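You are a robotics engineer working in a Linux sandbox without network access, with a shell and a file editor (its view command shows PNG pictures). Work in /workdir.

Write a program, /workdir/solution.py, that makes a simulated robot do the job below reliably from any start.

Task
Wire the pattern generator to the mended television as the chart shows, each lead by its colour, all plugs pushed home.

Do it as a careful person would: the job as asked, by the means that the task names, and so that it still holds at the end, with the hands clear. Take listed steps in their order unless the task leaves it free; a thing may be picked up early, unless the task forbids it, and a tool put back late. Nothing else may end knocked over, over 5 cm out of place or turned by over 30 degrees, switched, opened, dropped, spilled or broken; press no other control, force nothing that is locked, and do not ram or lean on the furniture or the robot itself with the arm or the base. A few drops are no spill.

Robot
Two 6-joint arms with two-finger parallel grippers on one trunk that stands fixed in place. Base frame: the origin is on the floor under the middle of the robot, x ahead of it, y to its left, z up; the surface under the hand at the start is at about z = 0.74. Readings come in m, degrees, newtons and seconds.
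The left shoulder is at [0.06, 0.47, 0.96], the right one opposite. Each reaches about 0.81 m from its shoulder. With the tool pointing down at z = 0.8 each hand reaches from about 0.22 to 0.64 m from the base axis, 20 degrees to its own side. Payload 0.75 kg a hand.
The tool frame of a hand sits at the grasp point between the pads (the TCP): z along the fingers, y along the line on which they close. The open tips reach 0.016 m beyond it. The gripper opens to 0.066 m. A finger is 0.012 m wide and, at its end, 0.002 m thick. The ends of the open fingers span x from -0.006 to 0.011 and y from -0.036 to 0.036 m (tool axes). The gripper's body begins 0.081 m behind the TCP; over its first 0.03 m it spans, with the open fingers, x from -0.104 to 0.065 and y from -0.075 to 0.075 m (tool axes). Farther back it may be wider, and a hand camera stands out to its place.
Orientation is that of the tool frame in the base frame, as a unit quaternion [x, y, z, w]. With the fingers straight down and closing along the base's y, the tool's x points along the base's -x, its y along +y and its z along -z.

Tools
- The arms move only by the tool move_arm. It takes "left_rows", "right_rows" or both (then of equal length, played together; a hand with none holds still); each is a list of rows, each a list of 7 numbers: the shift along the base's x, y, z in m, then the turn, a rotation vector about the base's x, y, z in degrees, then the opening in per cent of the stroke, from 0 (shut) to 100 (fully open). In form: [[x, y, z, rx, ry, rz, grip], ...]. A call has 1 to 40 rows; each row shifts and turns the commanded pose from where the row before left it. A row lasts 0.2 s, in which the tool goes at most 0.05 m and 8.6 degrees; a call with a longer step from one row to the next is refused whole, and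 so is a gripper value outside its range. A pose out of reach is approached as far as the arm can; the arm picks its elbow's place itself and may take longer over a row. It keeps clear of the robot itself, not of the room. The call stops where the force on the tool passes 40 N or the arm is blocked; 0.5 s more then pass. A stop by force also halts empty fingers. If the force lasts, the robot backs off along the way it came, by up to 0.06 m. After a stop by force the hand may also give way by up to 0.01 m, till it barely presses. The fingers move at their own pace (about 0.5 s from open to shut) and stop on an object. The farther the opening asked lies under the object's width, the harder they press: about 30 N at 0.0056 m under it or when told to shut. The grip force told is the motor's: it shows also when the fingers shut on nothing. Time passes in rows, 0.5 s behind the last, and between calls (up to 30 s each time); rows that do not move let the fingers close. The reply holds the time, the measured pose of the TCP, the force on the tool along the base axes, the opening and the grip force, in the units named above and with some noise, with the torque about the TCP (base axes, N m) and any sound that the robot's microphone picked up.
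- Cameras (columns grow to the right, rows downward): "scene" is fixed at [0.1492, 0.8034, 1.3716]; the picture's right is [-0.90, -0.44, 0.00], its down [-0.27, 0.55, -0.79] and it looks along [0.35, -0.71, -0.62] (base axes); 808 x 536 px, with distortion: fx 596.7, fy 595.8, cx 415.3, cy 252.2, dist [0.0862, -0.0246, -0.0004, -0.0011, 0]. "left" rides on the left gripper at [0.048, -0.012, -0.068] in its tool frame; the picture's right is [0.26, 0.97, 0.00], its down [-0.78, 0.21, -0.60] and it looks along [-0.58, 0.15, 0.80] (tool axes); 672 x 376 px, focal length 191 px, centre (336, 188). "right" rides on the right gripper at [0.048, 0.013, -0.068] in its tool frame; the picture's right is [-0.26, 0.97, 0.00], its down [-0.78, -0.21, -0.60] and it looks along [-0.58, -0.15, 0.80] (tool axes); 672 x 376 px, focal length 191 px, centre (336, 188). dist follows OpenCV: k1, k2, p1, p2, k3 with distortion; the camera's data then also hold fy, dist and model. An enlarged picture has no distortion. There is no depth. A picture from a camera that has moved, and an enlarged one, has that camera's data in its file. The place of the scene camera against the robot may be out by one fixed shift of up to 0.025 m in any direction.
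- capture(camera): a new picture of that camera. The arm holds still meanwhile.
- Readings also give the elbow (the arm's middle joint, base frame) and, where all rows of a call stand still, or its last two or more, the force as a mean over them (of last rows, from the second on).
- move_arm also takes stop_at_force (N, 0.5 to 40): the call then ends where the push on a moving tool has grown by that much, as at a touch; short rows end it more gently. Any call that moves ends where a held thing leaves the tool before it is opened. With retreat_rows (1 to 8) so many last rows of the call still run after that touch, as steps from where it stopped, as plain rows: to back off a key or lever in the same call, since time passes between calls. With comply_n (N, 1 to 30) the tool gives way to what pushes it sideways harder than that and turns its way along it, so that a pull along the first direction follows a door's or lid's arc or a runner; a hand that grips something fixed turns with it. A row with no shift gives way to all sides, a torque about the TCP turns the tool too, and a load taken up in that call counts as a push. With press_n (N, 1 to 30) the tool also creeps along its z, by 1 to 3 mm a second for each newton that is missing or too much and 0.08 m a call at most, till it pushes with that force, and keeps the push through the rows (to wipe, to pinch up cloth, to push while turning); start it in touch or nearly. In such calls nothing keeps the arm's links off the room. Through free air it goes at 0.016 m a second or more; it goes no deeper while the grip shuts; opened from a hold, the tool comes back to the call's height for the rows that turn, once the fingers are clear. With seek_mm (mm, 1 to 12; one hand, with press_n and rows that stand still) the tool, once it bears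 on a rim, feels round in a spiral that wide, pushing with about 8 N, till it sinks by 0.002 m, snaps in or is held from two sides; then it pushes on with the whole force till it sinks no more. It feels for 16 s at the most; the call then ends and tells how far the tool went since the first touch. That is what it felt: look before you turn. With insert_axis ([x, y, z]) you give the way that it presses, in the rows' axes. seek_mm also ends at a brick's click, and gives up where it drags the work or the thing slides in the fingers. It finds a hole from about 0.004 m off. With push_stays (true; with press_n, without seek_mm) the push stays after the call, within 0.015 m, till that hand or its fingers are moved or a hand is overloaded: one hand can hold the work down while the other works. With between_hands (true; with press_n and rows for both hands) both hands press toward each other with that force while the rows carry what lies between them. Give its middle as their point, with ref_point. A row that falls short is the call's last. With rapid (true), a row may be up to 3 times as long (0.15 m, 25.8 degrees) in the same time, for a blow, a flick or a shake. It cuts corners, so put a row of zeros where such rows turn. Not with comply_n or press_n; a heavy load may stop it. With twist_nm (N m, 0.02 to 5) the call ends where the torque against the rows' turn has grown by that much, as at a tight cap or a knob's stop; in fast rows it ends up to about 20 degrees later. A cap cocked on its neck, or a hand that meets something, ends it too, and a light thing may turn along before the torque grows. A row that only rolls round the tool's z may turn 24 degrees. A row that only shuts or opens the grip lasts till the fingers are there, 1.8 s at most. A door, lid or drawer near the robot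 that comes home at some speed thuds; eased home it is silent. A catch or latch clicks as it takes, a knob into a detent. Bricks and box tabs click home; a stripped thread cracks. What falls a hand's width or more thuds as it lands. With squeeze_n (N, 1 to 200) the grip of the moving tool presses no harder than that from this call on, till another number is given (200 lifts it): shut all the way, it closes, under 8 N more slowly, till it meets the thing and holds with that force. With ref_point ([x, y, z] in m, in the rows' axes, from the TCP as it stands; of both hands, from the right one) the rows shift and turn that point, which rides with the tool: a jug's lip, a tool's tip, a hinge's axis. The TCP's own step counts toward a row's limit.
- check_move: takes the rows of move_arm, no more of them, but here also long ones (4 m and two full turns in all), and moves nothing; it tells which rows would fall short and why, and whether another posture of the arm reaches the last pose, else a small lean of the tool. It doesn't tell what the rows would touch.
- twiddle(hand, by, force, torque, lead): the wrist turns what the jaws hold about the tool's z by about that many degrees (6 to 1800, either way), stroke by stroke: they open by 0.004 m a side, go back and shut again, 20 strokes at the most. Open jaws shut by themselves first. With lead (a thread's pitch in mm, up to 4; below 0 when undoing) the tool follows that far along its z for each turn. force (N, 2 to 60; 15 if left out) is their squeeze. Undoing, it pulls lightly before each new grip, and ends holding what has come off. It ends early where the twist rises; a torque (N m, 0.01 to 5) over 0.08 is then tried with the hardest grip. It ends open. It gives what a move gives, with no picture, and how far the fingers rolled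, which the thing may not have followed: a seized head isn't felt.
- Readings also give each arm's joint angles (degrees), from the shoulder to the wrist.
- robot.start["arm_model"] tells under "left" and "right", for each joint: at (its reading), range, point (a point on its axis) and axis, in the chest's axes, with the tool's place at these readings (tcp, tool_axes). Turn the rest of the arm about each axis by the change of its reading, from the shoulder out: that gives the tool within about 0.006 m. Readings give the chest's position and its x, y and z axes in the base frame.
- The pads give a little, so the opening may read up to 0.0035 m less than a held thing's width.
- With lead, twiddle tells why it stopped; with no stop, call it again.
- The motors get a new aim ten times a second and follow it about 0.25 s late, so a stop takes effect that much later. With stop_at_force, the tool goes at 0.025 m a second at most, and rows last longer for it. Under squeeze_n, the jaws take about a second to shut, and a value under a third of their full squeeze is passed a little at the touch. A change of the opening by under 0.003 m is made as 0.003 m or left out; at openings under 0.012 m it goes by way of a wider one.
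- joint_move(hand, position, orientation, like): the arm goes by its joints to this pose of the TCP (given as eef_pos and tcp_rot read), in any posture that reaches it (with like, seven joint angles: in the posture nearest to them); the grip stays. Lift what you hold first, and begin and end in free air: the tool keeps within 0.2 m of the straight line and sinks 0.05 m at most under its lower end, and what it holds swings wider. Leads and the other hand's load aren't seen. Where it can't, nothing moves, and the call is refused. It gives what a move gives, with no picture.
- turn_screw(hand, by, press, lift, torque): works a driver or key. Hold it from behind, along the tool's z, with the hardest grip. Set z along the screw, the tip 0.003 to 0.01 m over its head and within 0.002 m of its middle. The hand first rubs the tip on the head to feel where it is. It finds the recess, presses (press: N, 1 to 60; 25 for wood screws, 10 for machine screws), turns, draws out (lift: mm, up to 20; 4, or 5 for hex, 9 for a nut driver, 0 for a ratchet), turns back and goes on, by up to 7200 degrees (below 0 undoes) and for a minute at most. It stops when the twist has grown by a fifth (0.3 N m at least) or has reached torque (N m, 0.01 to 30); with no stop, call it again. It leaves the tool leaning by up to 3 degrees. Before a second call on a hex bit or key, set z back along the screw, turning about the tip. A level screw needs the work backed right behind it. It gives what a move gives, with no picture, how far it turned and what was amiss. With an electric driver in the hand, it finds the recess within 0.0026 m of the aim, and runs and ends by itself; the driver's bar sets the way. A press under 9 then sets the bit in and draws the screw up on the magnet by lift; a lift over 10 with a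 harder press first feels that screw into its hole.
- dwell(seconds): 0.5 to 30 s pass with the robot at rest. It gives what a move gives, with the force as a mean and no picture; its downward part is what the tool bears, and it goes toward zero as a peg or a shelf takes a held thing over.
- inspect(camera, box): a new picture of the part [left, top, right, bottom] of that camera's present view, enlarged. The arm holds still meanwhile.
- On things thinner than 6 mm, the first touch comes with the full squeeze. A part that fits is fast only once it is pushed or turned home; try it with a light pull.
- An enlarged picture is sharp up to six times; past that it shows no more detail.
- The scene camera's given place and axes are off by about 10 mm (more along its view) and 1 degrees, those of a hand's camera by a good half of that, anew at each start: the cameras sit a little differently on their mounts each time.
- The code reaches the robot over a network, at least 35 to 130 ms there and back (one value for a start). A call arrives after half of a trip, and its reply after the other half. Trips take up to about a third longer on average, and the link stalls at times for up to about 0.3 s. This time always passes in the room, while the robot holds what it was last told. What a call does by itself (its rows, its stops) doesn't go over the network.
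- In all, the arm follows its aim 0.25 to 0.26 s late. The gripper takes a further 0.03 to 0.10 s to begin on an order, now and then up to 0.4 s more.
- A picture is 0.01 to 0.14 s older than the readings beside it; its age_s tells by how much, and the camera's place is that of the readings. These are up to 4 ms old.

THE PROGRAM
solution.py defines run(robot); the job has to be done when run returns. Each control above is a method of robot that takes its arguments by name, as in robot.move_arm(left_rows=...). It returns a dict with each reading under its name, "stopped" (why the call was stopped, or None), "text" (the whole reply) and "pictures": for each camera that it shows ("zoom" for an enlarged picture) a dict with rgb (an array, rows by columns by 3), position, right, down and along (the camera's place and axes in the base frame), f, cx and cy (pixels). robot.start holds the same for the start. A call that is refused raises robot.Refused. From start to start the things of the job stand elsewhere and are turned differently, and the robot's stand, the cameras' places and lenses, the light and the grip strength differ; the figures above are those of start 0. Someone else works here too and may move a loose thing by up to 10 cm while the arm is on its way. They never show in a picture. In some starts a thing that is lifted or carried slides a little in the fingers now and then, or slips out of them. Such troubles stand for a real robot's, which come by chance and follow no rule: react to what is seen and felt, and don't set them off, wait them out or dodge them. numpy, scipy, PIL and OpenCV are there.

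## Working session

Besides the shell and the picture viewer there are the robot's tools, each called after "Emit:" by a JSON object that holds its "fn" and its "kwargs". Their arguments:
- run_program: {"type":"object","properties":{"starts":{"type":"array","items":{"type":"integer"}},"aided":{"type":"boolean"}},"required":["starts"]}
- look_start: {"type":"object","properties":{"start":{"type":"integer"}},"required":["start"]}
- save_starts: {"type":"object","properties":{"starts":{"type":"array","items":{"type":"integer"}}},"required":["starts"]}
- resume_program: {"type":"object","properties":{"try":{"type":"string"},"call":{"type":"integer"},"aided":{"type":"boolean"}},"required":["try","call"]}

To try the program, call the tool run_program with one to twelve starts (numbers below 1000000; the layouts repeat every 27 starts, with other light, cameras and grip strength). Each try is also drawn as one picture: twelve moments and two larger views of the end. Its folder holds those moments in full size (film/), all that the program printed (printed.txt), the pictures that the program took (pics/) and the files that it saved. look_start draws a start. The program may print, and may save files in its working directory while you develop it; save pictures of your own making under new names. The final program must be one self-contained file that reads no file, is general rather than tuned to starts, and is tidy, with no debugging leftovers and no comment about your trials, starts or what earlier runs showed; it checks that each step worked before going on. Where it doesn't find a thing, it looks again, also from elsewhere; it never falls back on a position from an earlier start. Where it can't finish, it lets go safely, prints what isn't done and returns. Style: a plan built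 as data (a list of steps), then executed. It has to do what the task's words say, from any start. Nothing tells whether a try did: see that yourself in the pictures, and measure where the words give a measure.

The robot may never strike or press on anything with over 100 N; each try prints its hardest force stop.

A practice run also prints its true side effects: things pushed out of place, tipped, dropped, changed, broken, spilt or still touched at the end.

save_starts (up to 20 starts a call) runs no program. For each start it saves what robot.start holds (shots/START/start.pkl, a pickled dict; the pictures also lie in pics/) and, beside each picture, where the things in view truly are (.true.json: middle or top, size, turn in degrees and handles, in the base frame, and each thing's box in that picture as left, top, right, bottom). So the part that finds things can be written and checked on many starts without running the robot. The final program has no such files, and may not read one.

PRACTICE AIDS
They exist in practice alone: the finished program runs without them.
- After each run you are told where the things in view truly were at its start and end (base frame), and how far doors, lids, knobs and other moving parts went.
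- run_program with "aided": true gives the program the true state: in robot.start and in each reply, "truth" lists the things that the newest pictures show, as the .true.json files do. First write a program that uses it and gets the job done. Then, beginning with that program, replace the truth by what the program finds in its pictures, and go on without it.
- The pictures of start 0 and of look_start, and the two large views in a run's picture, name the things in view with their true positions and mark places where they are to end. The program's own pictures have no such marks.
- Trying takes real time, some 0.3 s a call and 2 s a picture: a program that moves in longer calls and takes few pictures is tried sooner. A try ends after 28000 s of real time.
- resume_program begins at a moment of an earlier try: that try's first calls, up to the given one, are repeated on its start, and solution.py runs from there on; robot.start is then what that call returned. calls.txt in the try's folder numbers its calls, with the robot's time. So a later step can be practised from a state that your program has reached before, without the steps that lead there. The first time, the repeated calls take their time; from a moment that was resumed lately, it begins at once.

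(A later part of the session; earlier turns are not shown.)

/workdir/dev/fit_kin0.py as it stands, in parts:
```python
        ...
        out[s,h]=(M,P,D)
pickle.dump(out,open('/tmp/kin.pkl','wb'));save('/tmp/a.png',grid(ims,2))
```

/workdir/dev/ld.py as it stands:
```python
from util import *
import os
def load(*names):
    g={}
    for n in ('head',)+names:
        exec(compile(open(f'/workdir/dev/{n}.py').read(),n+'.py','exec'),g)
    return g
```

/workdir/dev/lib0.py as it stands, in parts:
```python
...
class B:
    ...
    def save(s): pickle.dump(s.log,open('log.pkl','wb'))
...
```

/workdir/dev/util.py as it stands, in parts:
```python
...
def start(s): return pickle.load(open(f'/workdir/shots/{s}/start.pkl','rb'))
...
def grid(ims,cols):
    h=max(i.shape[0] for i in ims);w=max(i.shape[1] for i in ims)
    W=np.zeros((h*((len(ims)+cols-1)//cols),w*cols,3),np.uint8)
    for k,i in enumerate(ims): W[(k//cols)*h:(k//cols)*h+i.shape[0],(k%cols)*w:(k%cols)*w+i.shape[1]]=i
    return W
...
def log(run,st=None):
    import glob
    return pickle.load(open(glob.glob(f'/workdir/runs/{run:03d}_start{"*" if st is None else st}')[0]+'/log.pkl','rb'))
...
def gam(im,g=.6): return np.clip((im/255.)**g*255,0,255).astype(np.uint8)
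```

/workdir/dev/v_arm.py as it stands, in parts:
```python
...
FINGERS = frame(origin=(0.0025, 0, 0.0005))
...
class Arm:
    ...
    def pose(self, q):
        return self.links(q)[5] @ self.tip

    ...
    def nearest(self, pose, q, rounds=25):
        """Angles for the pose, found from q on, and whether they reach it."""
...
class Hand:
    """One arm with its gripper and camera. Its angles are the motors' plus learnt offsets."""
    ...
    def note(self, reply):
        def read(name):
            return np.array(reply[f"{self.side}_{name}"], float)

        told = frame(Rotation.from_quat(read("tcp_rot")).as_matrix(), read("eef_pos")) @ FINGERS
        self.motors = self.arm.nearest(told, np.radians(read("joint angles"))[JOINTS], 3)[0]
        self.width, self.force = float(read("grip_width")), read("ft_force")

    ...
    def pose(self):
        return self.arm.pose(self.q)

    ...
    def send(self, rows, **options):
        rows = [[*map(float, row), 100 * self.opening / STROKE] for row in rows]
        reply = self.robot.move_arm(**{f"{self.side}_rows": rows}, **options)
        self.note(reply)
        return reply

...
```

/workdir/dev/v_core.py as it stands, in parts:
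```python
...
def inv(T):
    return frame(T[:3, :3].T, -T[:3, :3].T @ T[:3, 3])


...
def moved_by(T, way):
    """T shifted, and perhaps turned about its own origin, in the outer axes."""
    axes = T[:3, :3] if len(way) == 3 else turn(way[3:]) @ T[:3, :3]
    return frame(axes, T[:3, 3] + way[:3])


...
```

Emit:
{"fn": "run_program", "kwargs": {"starts": [0,1], "aided": true}}

```text
start 0: the program ran to its end; ended at 228 s after 121 calls; force stops 0; side effects: none; picture: runs/008_start0/film.png
truly, at the start (base frame, m): yellow lead middle [0.325, 0.134, 0.743]; yellow plug middle [0.267, 0.413, 0.746], turned 5.0 degrees; yellow plug middle [0.372, -0.147, 0.746], turned 5.0 degrees; white lead middle [0.32, -0.074, 0.743]; white plug middle [0.279, 0.21, 0.746], turned -172.0 degrees; white plug middle [0.368, -0.359, 0.746], turned 7.0 degrees; red lead middle [0.414, 0.034, 0.742]; red plug middle [0.418, 0.325, 0.746], turned -179.0 degrees; red plug middle [0.413, -0.257, 0.746], turned -179.0 degrees; black lead middle [0.32, 0.067, 0.742]; black plug middle [0.336, 0.354, 0.747], turned -2.0 degrees; black plug middle [0.309, -0.219, 0.747], turned 0.0 degrees; pattern generator middle [0.581, 0.176, 0.788], turned -70.0 degrees; mended television middle [0.627, -0.111, 0.862], turned -91.0 degrees; wiring chart middle [0.747, 0.238, 0.88], turned -92.0 degrees
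truly, at the end (base frame, m): yellow lead middle [0.325, 0.134, 0.743]; yellow plug middle [0.267, 0.413, 0.746], turned 5.0 degrees; yellow plug middle [0.372, -0.147, 0.746], turned 5.0 degrees; white lead middle [0.32, -0.074, 0.743]; white plug middle [0.279, 0.21, 0.746], turned -172.0 degrees; white plug middle [0.368, -0.359, 0.746], turned 7.0 degrees; red lead middle [0.414, 0.034, 0.742]; red plug middle [0.418, 0.325, 0.746], turned -179.0 degrees; black lead middle [0.32, 0.067, 0.742]; black plug middle [0.336, 0.354, 0.747], turned -2.0 degrees; black plug middle [0.309, -0.219, 0.747], turned 0.0 degrees; blue fuse pack middle [0.322, -0.64, 0.751], turned -84.0 degrees; green battery pack middle [0.452, -0.64, 0.749], turned -95.0 degrees; brown flat box lid flap middle [0.402, -0.734, 0.741], turned to 0.0 degrees (shut 90.0, open 0.0); brown flat box left lid wing middle [0.286, -0.832, 0.741], turned to 0.0 degrees (shut 90.0, open 0.0); brown flat box lid middle [0.402, -0.835, 0.741], turned to 0.0 degrees (shut 90.0, open 0.0)
truly, parts that move: brown flat box lid flap turns from 90 (shut) to 0 (open) degrees: 0 at the start, 0 to 0 on the way, 0 at the end; brown flat box left lid wing turns from 90 (shut) to 0 (open) degrees: 0 at the start, 0 to 0 on the way, 0 at the end; brown flat box lid turns from 90 (shut) to 0 (open) degrees: 0 at the start, 0 to 0 on the way, 0 at the end
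generator [0.519  0.1503] 20.1
television [ 0.5077 -0.1168] -1.7
0.0007 12
cpu 88

start 1: the program ran to its end; ended at 237 s after 120 calls; force stops 0; side effects: none; picture: runs/008_start1/film.png
truly, at the start (base frame, m): yellow lead middle [0.388, -0.065, 0.743]; yellow plug middle [0.358, 0.221, 0.746], turned 5.0 degrees; yellow plug middle [0.415, -0.35, 0.746], turned -171.0 degrees; white lead middle [0.358, -0.165, 0.742]; white plug middle [0.314, 0.123, 0.746], turned 8.0 degrees; white plug middle [0.402, -0.452, 0.746], turned 6.0 degrees; red lead middle [0.497, -0.133, 0.742]; red plug middle [0.516, 0.157, 0.746], turned 178.0 degrees; red plug middle [0.481, -0.424, 0.746], turned 177.0 degrees; black lead middle [0.411, 0.017, 0.743]; black plug middle [0.428, 0.3, 0.747], turned -5.0 degrees; black plug middle [0.391, -0.267, 0.747], turned -174.0 degrees; pattern generator middle [0.638, 0.08, 0.788], turned -87.0 degrees; mended television middle [0.671, -0.196, 0.862], turned -88.0 degrees
truly, at the end (base frame, m): yellow lead middle [0.388, -0.065, 0.743]; yellow plug middle [0.358, 0.221, 0.746], turned 5.0 degrees; yellow plug middle [0.415, -0.35, 0.746], turned -171.0 degrees; white lead middle [0.358, -0.165, 0.742]; white plug middle [0.314, 0.123, 0.746], turned 8.0 degrees; white plug middle [0.402, -0.452, 0.746], turned 6.0 degrees; red lead middle [0.497, -0.133, 0.742]; red plug middle [0.516, 0.157, 0.746], turned 178.0 degrees; red plug middle [0.481, -0.424, 0.746], turned 177.0 degrees; black lead middle [0.411, 0.017, 0.743]; black plug middle [0.428, 0.3, 0.747], turned -5.0 degrees; black plug middle [0.391, -0.267, 0.747], turned -174.0 degrees; blue fuse pack middle [0.372, -0.74, 0.751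], turned -84.0 degrees; green battery pack middle [0.502, -0.74, 0.749], turned -95.0 degrees; brown flat box lid flap middle [0.452, -0.834, 0.741], turned to 0.0 degrees (shut 90.0, open 0.0)
truly, parts that move: brown flat box lid flap turns from 90 (shut) to 0 (open) degrees: 0 at the start, 0 to 0 on the way, 0 at the end
generator [0.5687 0.0851] 4.2
television [ 0.5377 -0.2046] 1.1
0.0008 13
cpu 95
```

```bash
cd /workdir/dev; cat >> util.py <<'E'
def dlog(run,st=None):
    L=log(run,st)
    for k,v in L:
        if k=='call':
            for p in v[3]['pictures'].values(): p['rgb']=cv2.imdecode(p['rgb'],1)
    return L
def notes(L,*tags): return [v for k,v in L if k=='note' and v[0] in tags]
E
python - <<'E'
from util import *
for st in(0,1):
    L=log(8,st);print('start',st)
    for v in notes(L,'mount','match','adjust'):
        if v[0]=='mount': print(v[1],v[2][0][:3,3],round(v[2][1],2))
        elif v[0]=='match': print('  ',v[1],v[2],round(v[3],2),np.round(v[4],2))
        else: print(v[1].round(1),round(v[2],4),{k:p[:2,3].round(3) for k,p in v[3].items()})
    for v in notes(L,'settle','settle_end'): print(v[0],(v[1][:3]*1e3).round(1),np.degrees(v[1][3:]).round(1))
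E
```

```text
start 0
left [ 0.0484 -0.016  -0.0728] 0.99
right [ 0.0431  0.0158 -0.066 ] 1.0
   generator far 0.24 []
   generator far 0.76 [0.97 0.97 0.98]
   generator near 0.84 [1. 1. 1.]
[-0.  -0.2 -0.3  0.4 -2.3  1.5  0.  -0.  -0.   0.   0.   0. ] 0.0002 {'generator': array([0.516, 0.145])}
   generator near 0.62 [0.83 0.83 0.83]
[ 0.  -0.2 -0.2  0.3 -2.   2.  -0.   0.   0.  -0.   0.   0. ] 0.0003 {'generator': array([0.516, 0.148])}
   generator near 0.77 [0.99 0.99 1.  ]
[ 0.   0.4 -0.7 -0.  -1.7  2.7  0.   0.  -0.  -0.   0.   0. ] 0.0002 {'generator': array([0.519, 0.149])}
   generator near 0.35 [0.56 0.56 0.56]
   generator far 0.34 [0.56 0.56 0.56]
   generator near 0.36 [0.57 0.57 0.57]
   generator near 0.54 [0.63 0.63 0.63]
   generator far 0.54 [0.63 0.63 0.63]
   generator near 0.54 [0.67 0.67 0.67]
   generator near 0.89 [0.99 0.99 1.  ]
[ 0.   0.2 -0.7  0.1 -1.8  2.4 -0.   0.  -0.   0.   0.   0. ] 0.0005 {'generator': array([0.519, 0.147])}
   generator near 0.58 [0.93 0.93 0.93]
[-0.   0.3 -0.7 -0.  -1.6  3.1  0.   0.   0.  -0.  -0.   0. ] 0.0007 {'generator': array([0.519, 0.15 ])}
   generator near 0.89 [1. 1. 1.]
[-0.   0.3 -0.7 -0.  -1.6  3.1  0.   0.   0.  -0.   0.  -0. ] 0.0007 {'generator': array([0.519, 0.15 ])}
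   television far 0.84 [0.99 1.   1.  ]
   television near 0.86 [1. 1. 1.]
[-0.   0.3 -0.7 -0.  -1.6  3.1  0.  -0.2 -0.3 -0.9 -1.1  0.9] 0.0006 {'generator': array([0.519, 0.15 ]), 'television': array([ 0.51 , -0.137])}
   television near 0.5 [0.64 0.64 0.62]
   television far 0.48 [0.63 0.63 0.57]
   television near 0.49 [0.64 0.64 0.64]
   television near 0.82 [1. 1. 1.]
[ 0.   0.3 -0.7 -0.  -1.6  3.1  0.   0.3 -0.3 -2.1 -3.5 -0.6] 0.0006 {'generator': array([0.519, 0.15 ]), 'television': array([ 0.508, -0.117])}
   television near 0.49 [0.66 0.66 0.67]
   television far 0.49 [0.64 0.56 0.64]
   television near 0.5 [0.66 0.66 0.66]
   television near 0.82 [0.98 0.98 0.98]
[ 0.   0.3 -0.7 -0.  -1.6  3.1 -0.   0.3 -0.3 -2.1 -3.6 -0.7] 0.0005 {'generator': array([0.519, 0.15 ]), 'television': array([ 0.507, -0.117])}
   television near 0.31 [0.41 0.41]
   television far 0.3 []
   television near 0.85 [1. 1. 1.]
[ 0.   0.3 -0.7 -0.  -1.6  3.1  0.   0.2 -0.3 -2.1 -3.6 -0.8] 0.0006 {'generator': array([0.519, 0.15 ]), 'television': array([ 0.508, -0.116])}
   television near 0.5 [0.72 0.71 0.72]
[-0.   0.3 -0.7 -0.  -1.6  3.1  0.   0.2 -0.3 -2.1 -3.5 -0.8] 0.0007 {'generator': array([0.519, 0.15 ]), 'television': array([ 0.508, -0.116])}
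   television near 0.86 [1. 1. 1.]
[-0.   0.3 -0.7 -0.  -1.6  3.1  0.   0.2 -0.3 -2.1 -3.5 -0.6] 0.0007 {'generator': array([0.519, 0.15 ]), 'television': array([ 0.508, -0.117])}
   generator near 0.05 []
   generator far 0.28 []
   generator near 0.05 []
   generator far 0.13 []
settle [ 2.2  2.8 -2. ] [-1.7  0.6  0.4]
settle [ 0.8 -1.3  5.3] [-1.3 -0.5 -0.3]
settle [ 0.1  0.6 -0.7] [0.5 0.1 0.2]
settle [-0.5  0.2 -2.1] [0.4 0.2 0.2]
settle [-0.5  0.8 -3.2] [0.5 0.1 0. ]
settle [-0.5 -0.2  0.7] [-0.3  0.1  0. ]
settle [ 0.5 -1.1  3.5] [-0.4 -0.2  0.1]
settle [-0.1  0.6  0.8] [ 0.2 -0.2 -0.1]
settle_end [-0.7 -0.7 -0.8] [-0.1  0.1 -0.1]
settle [ 0.3  0.7 -5.8] [ 0.3 -0.2 -0.2]
settle [ 0.5 -0.1 -1.9] [0.3 0.5 0.3]
settle [0.1 1.  0.4] [0.2 0.1 0.1]
settle [-0.5 -0.3  0.5] [ 0.  -0.2 -0.3]
settle [ 0.2 -0.7  0.5] [-0.2 -0.2 -0.2]
settle [-0.1 -0.   0.5] [-0.1  0.1  0.1]
settle [0.2 0.2 0.5] [-0.1  0.1  0.1]
settle [0.7 0.2 0.5] [-0.1 -0.1 -0.1]
settle_end [-1.3 -0.1 -0.8] [ 0.1  0.1 -0.2]
settle [-0.5 -3.8 -1.8] [ 1.6  0.5 -0.5]
settle [1.4 0.1 2.7] [ 0.7 -0.3  0.2]
settle [0.5 0.5 0.3] [-0.1 -0.3  0.1]
settle [-1.5  0.3 -0.4] [-0.4  0.2 -0. ]
settle [ 1.4 -1.4 -1.2] [ 0.1  0.2 -0.1]
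settle [ 0.4 -0.8  0.5] [ 0.1  0.  -0.2]
settle [-0.3  0.2  1. ] [-0.  -0.2  0.2]
settle [-0.3  0.4  1. ] [-0.  -0.2  0.1]
settle_end [1.1 1.5 0.3] [ 0.3 -0.3  0.2]
settle [-1.3 -4.1 -3.5] [-0.7  0.4 -0.1]
settle [ 1.1 -0.  -0.3] [-0.1  0.1 -0. ]
settle [-0.4 -0.1  0.8] [0.  0.  0.2]
settle [-1.   0.1 -1.3] [-0.1  0.1 -0.2]
settle [ 0.5  0.8 -0.1] [-0.1 -0.1 -0.3]
settle [-0.3 -0.1 -0. ] [0.1 0.1 0.4]
settle [-0.4 -0.1  0.1] [ 0.1 -0.   0.3]
settle [1.  0.6 0.6] [-0.   0.1  0.2]
settle_end [-1.  -0.3 -2. ] [-0.   0.  -0.2]
start 1
left [ 0.0471 -0.0113 -0.0736] 1.0
right [ 0.0459  0.0138 -0.0634] 0.96
   generator far 0.2 []
   generator far 0.69 [1. 1. 1.]
   generator near 0.72 [1. 1. 1.]
[ 0.  -0.2 -0.1 -2.1  0.8 -0.5 -0.   0.  -0.  -0.  -0.  -0. ] 0.0002 {'generator': array([0.566, 0.093])}
   generator near 0.55 [0.63 0.63 0.63]
   generator far 0.53 [0.63 0.63 0.61]
   generator near 0.54 [0.63 0.63 0.63]
   generator near 0.79 [0.99 0.99 0.99]
[ 0.   0.4 -0.3 -2.8  0.1 -0.5 -0.   0.  -0.   0.   0.   0. ] 0.0001 {'generator': array([0.569, 0.086])}
   generator near 0.35 [0.51 0.51 0.51]
   generator far 0.34 [0.51 0.51 0.51]
   generator near 0.35 [0.51 0.51 0.51]
   generator near 0.53 [0.62 0.62 0.62]
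   generator far 0.53 [0.62 0.62 0.62]
   generator near 0.54 [0.63 0.63 0.63]
   generator near 0.88 [0.99 0.99 0.95]
[ 0.   0.4 -0.4 -2.7  0.  -0.4 -0.  -0.  -0.   0.  -0.   0. ] 0.0004 {'generator': array([0.569, 0.085])}
   generator near 0.48 [0.79 0.79 0.62]
[ 0.   0.4 -0.4 -2.7  0.  -0.5 -0.  -0.   0.  -0.  -0.  -0. ] 0.0008 {'generator': array([0.569, 0.085])}
   generator near 0.89 [1. 1. 1.]
[ 0.   0.4 -0.4 -2.7  0.  -0.3  0.   0.  -0.  -0.  -0.   0. ] 0.0007 {'generator': array([0.569, 0.085])}
   television far 0.31 [0.42 0.45 0.51]
   television near 0.34 [0.41 0.58 0.59]
   television far 0.25 []
   television far 0.84 [0.98 0.98 0.98]
   television near 0.86 [1.   1.   0.74]
[ 0.   0.4 -0.4 -2.7  0.  -0.3 -0.   0.   0.  -1.6  1.  -0.8] 0.0007 {'generator': array([0.569, 0.085]), 'television': array([ 0.54 , -0.219])}
   television near 0.85 [1. 1. 1.]
[ 0.   0.4 -0.4 -2.7  0.  -0.3  0.  -0.   0.1 -1.3 -0.3 -2.7] 0.0006 {'generator': array([0.569, 0.085]), 'television': array([ 0.536, -0.206])}
   television near 0.81 [1. 1. 1.]
[ 0.   0.4 -0.4 -2.7  0.  -0.3 -0.   0.1 -0.1 -1.3 -0.2 -2.5] 0.0007 {'generator': array([0.569, 0.085]), 'television': array([ 0.537, -0.205])}
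   television near 0.86 [0.99 0.99 1.  ]
[ 0.   0.4 -0.4 -2.7  0.  -0.3  0.   0.1 -0.1 -1.3 -0.2 -2.8] 0.0006 {'generator': array([0.569, 0.085]), 'television': array([ 0.537, -0.205])}
   television near 0.84 [0.99 0.99 0.99]
[ 0.   0.4 -0.4 -2.7  0.  -0.3  0.   0.1 -0.1 -1.3 -0.3 -2.6] 0.0007 {'generator': array([0.569, 0.085]), 'television': array([ 0.537, -0.205])}
   television near 0.33 [0.46 0.46 0.46]
   television far 0.32 [0.44]
   television near 0.87 [1.   1.   0.99]
[ 0.   0.4 -0.4 -2.7  0.  -0.3  0.   0.1 -0.1 -1.3 -0.3 -2.6] 0.0007 {'generator': array([0.569, 0.085]), 'television': array([ 0.537, -0.205])}
   television near 0.6 [0.87 0.85 0.85]
[ 0.   0.4 -0.4 -2.7  0.  -0.3  0.   0.1 -0.1 -1.4 -0.3 -2.6] 0.0008 {'generator': array([0.569, 0.085]), 'television': array([ 0.538, -0.205])}
   television near 0.87 [1. 1. 1.]
[ 0.   0.4 -0.4 -2.7  0.  -0.3 -0.   0.1 -0.1 -1.4 -0.3 -2.7] 0.0008 {'generator': array([0.569, 0.085]), 'television': array([ 0.538, -0.205])}
   generator near 0.29 []
   generator far 0.25 []
   generator near 0.05 []
   generator far 0.17 []
settle [ 1.6  0.8 -2. ] [-1.9  0.6  0.7]
settle [ 0.1 -0.9  4.1] [-0.7 -0.3 -0.6]
settle [-0.5 -0.   0. ] [ 0.3 -0.1  0.2]
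settle [-0.6 -0.2 -2.5] [-0.1  0.2  0.1]
settle [ 0.4 -0.2 -0.7] [-0.1  0.3 -0.2]
settle [ 1.   1.1 -1.7] [ 0.2 -0.1 -0.2]
settle [-1.   0.   0.8] [0.1 0.  0.3]
settle [-0.   0.3  1.2] [ 0.2  0.  -0. ]
settle_end [-0.  -0.5 -0.2] [-0.2  0.1  0. ]
settle [-0.5  2.6 -5.7] [ 0.5  0.5 -0.6]
settle [ 1.2 -0.1 -0.8] [ 0.3 -0.1  0.5]
settle [ 0.1 -0.8  0.9] [-0.  -0.2  0.4]
settle [-0.8 -0.1 -0.5] [-0.3 -0.3 -0.2]
settle [-0.6  0.4  0.4] [ 0.   0.4 -0.2]
settle [ 1.  -1.1 -0.8] [-0.2 -0.2 -0. ]
settle [-0.3  0.2 -0.6] [ 0.2  0.1 -0. ]
settle [-0.5  0.4  0.4] [ 0.1  0.1 -0. ]
settle_end [-0.4 -0.   0.1] [-0.1 -0.   0. ]
settle [ 0.9 -2.4 -0.2] [ 1.4 -0.  -0.6]
settle [-0.1  0.2  2.1] [0.5 0.1 0.4]
settle [ 0.4 -0.1  0.2] [ 0.   0.  -0.1]
settle [ 0.8  0.5 -0.4] [ 0.2 -0.3 -0.2]
settle [-0.6 -0.4 -0.9] [-0.2  0.2  0.2]
settle [-1.  -0.7 -0.6] [-0.3  0.3  0.1]
settle [ 1.   1.3 -0.7] [ 0.3 -0.3 -0.1]
settle [0.9 0.3 0.3] [0.  0.1 0.2]
settle_end [-2.  -1.7 -2. ] [-0.4  0.2  0.1]
settle [-0.8 -2.8 -1.9] [-0.3  0.   0. ]
settle [1.4 0.1 0.4] [-0.2 -0.1 -0.1]
settle [0.6 0.6 0.5] [-0.1  0.1 -0.1]
settle [0.6 0.4 0.2] [ 0.3 -0.2  0.4]
settle [-0.2  0.2 -0.2] [ 0.1 -0.1 -0. ]
```

```bash
cd /workdir/dev; cat > an8.py <<'E'
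from ld import *
globals().update(load('v_core','v_panel','v_hand','v_arm'))
import matplotlib; matplotlib.use('Agg'); import matplotlib.pyplot as plt
fig,ax=plt.subplots(3,6,figsize=(20,10))
def trace(h,calls):
    out=[];cmd=None
    for k,r in calls:
        rows=k.get(h.side+'_rows')
        if rows is None: continue
        if len(rows)>1 or cmd is None:
            h.note(r);cmd=h.arm.pose(h.motors)@inv(FINGERS);out.append([(h.motors,h.motors)]);continue
        d=np.array(rows[0]);cmd=moved_by(cmd,np.r_[d[:3],np.radians(d[3:6])]);h.note(r)
        out[-1].append((h.arm.nearest(cmd@FINGERS,h.motors)[0],h.motors))
    return [np.degrees(np.array(o)) for o in out if len(o)>3]
for row,(run,st) in enumerate(((7,9),(8,0),(8,1))):
    L=log(run,st)
    class R: start=start(st)
    calls=[(k,r) for n,t,k,r in L if n=='move_arm'] if run==7 else [(v[2],v[3]) for k,v in L if k=='call' and v[1]=='move_arm']
    for side in('left','right')[:1 if run==7 else 2]:
        for o in trace(Hand(R,side),calls):
            for j in range(6): ax[row,j].plot(o[:,0,j]-o[0,0,j],o[:,1,j]-o[0,1,j],'.-',lw=.6);ax[row,j].grid(True);ax[row,j].set_aspect('equal')
plt.tight_layout();plt.savefig('/tmp/a.png',dpi=80)
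E
python an8.py
```

```text
Traceback (most recent call last):
  File "/workdir/dev/an8.py", line 3, in <module>
    import matplotlib; matplotlib.use('Agg'); import matplotlib.pyplot as plt
    ^^^^^^^^^^^^^^^^^
ModuleNotFoundError: No module named 'matplotlib'
```

```bash
cd /workdir/dev; cat > plot.py <<'E'
import numpy as np,cv2
COL=[(200,0,0),(0,140,0),(0,0,220),(200,120,0),(150,0,150),(0,150,150),(90,90,90),(0,0,0)]
def plot(series,w=300,h=300,title='',equal=False):
    im=np.full((h,w,3),255,np.uint8)
    A=np.vstack([np.c_[x,y] for x,y in series]);lo,hi=A.min(0),A.max(0)
    if equal: r=(hi-lo).max()/2;m=(lo+hi)/2;lo,hi=m-r,m+r
    hi=hi+1e-9
    for k,(x,y) in enumerate(series):
        P=((np.c_[x,y]-lo)/(hi-lo)*[w-30,-(h-50)]+[15,h-15]).astype(np.int32)
        cv2.polylines(im,[P],False,COL[k%8],1,cv2.LINE_AA)
        for p in P: cv2.circle(im,tuple(map(int,p)),2,COL[k%8],-1)
    cv2.putText(im,f'{title} x {lo[0]:.2f}..{hi[0]:.2f}',(3,12),0,.42,(0,0,0));cv2.putText(im,f'y {lo[1]:.2f}..{hi[1]:.2f}',(3,26),0,.42,(0,0,0))
    cv2.rectangle(im,(0,0),(w-1,h-1),(180,180,180))
    return im
E
python - <<'E'
s=open('/workdir/dev/an8.py').read()
s=s.replace("import matplotlib; matplotlib.use('Agg'); import matplotlib.pyplot as plt\nfig,ax=plt.subplots(3,6,figsize=(20,10))","from plot import plot\nS={}")
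s=s.replace("ax[row,j].plot(o[:,0,j]-o[0,0,j],o[:,1,j]-o[0,1,j],'.-',lw=.6);ax[row,j].grid(True);ax[row,j].set_aspect('equal')","S.setdefault((row,j),[]).append((o[:,0,j]-o[0,0,j],o[:,1,j]-o[0,1,j]))")
s=s.replace("plt.tight_layout();plt.savefig('/tmp/a.png',dpi=80)","save('/tmp/a.png',grid([plot(v,title=str(k),equal=True) for k,v in sorted(S.items())],6))")
open('/workdir/dev/an8.py','w').write(s)
E
python an8.py
```

```text
(no output)
```

View /tmp/a.png

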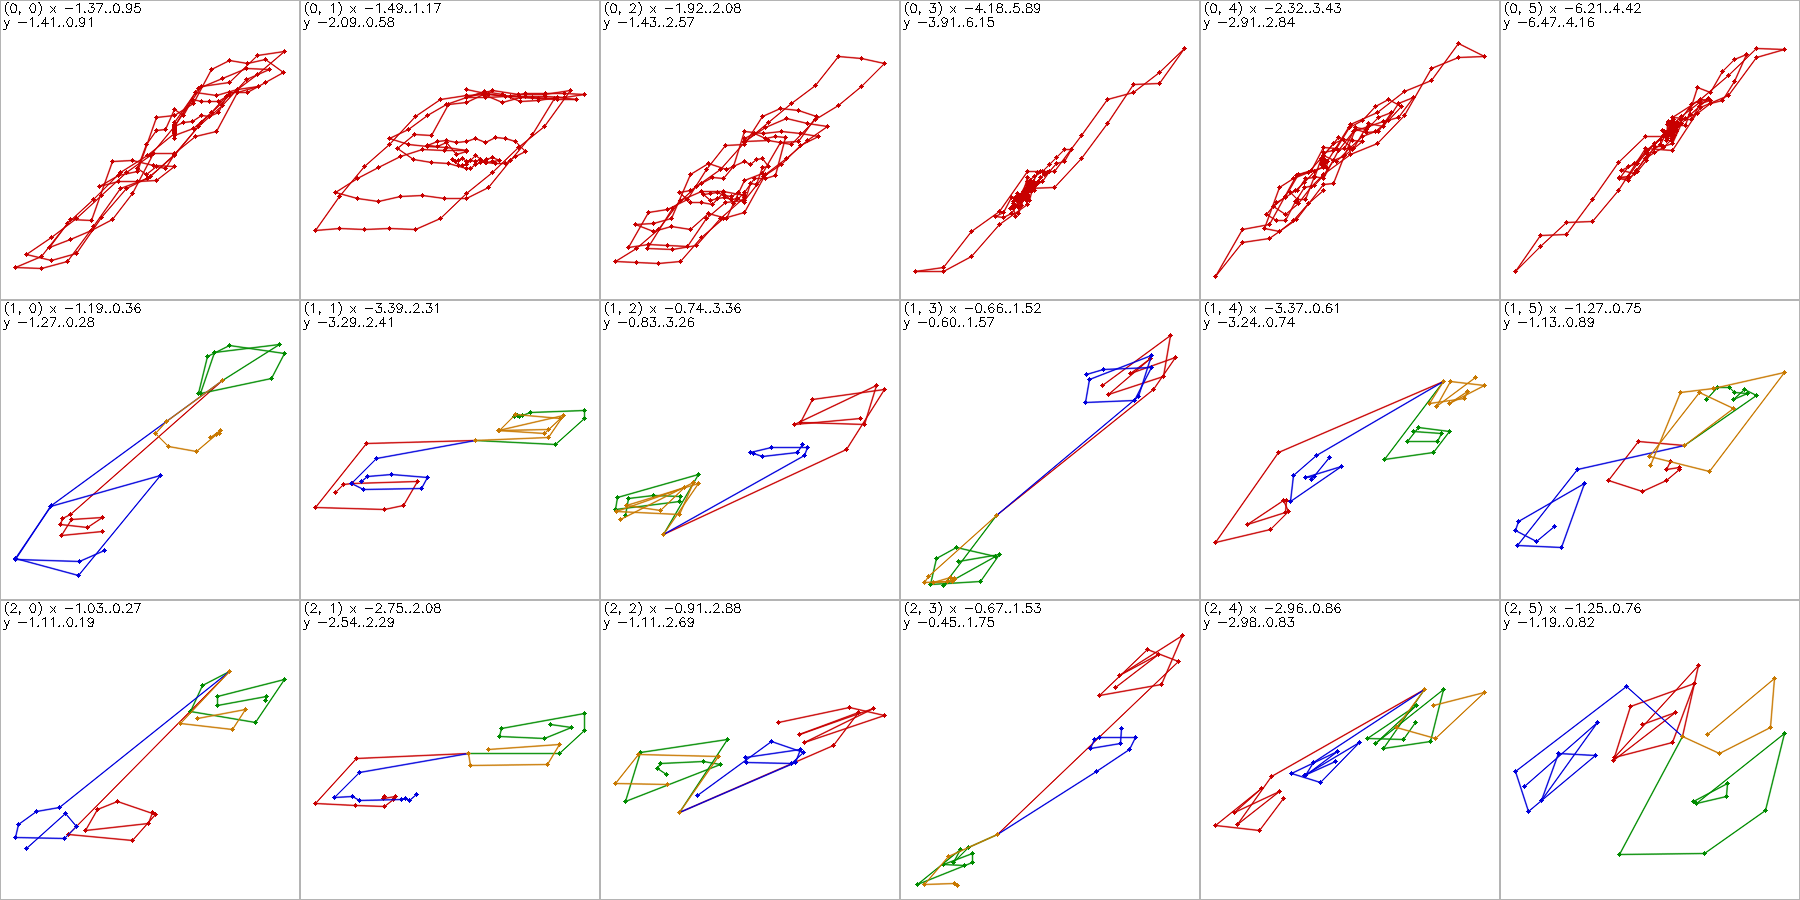

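```bash
cd /workdir/dev; python - <<'E'
from util import *
L=dlog(8,0)
ims=[];last=None
for k,v in L:
    if k=='call' and v[3]['pictures']: last=list(v[3]['pictures'].values())[0]['rgb']
    if k=='note' and v[0]=='match' and (not ims or ims[-1][0] is not last): ims.append((last,v))
o=[]
for im,v in ims[:24]:
    im=cv2.resize(gam(im,.8),None,fx=.6,fy=.6,interpolation=cv2.INTER_AREA);cv2.putText(im,f'{v[1][:3]} {v[2]} {v[3]:.2f} {np.round(v[4],2)[:1]}',(3,215),0,.5,(255,255,0));o.append(im)
save('/tmp/a.png',grid(o,4))
E
```

```text
(no output)
```

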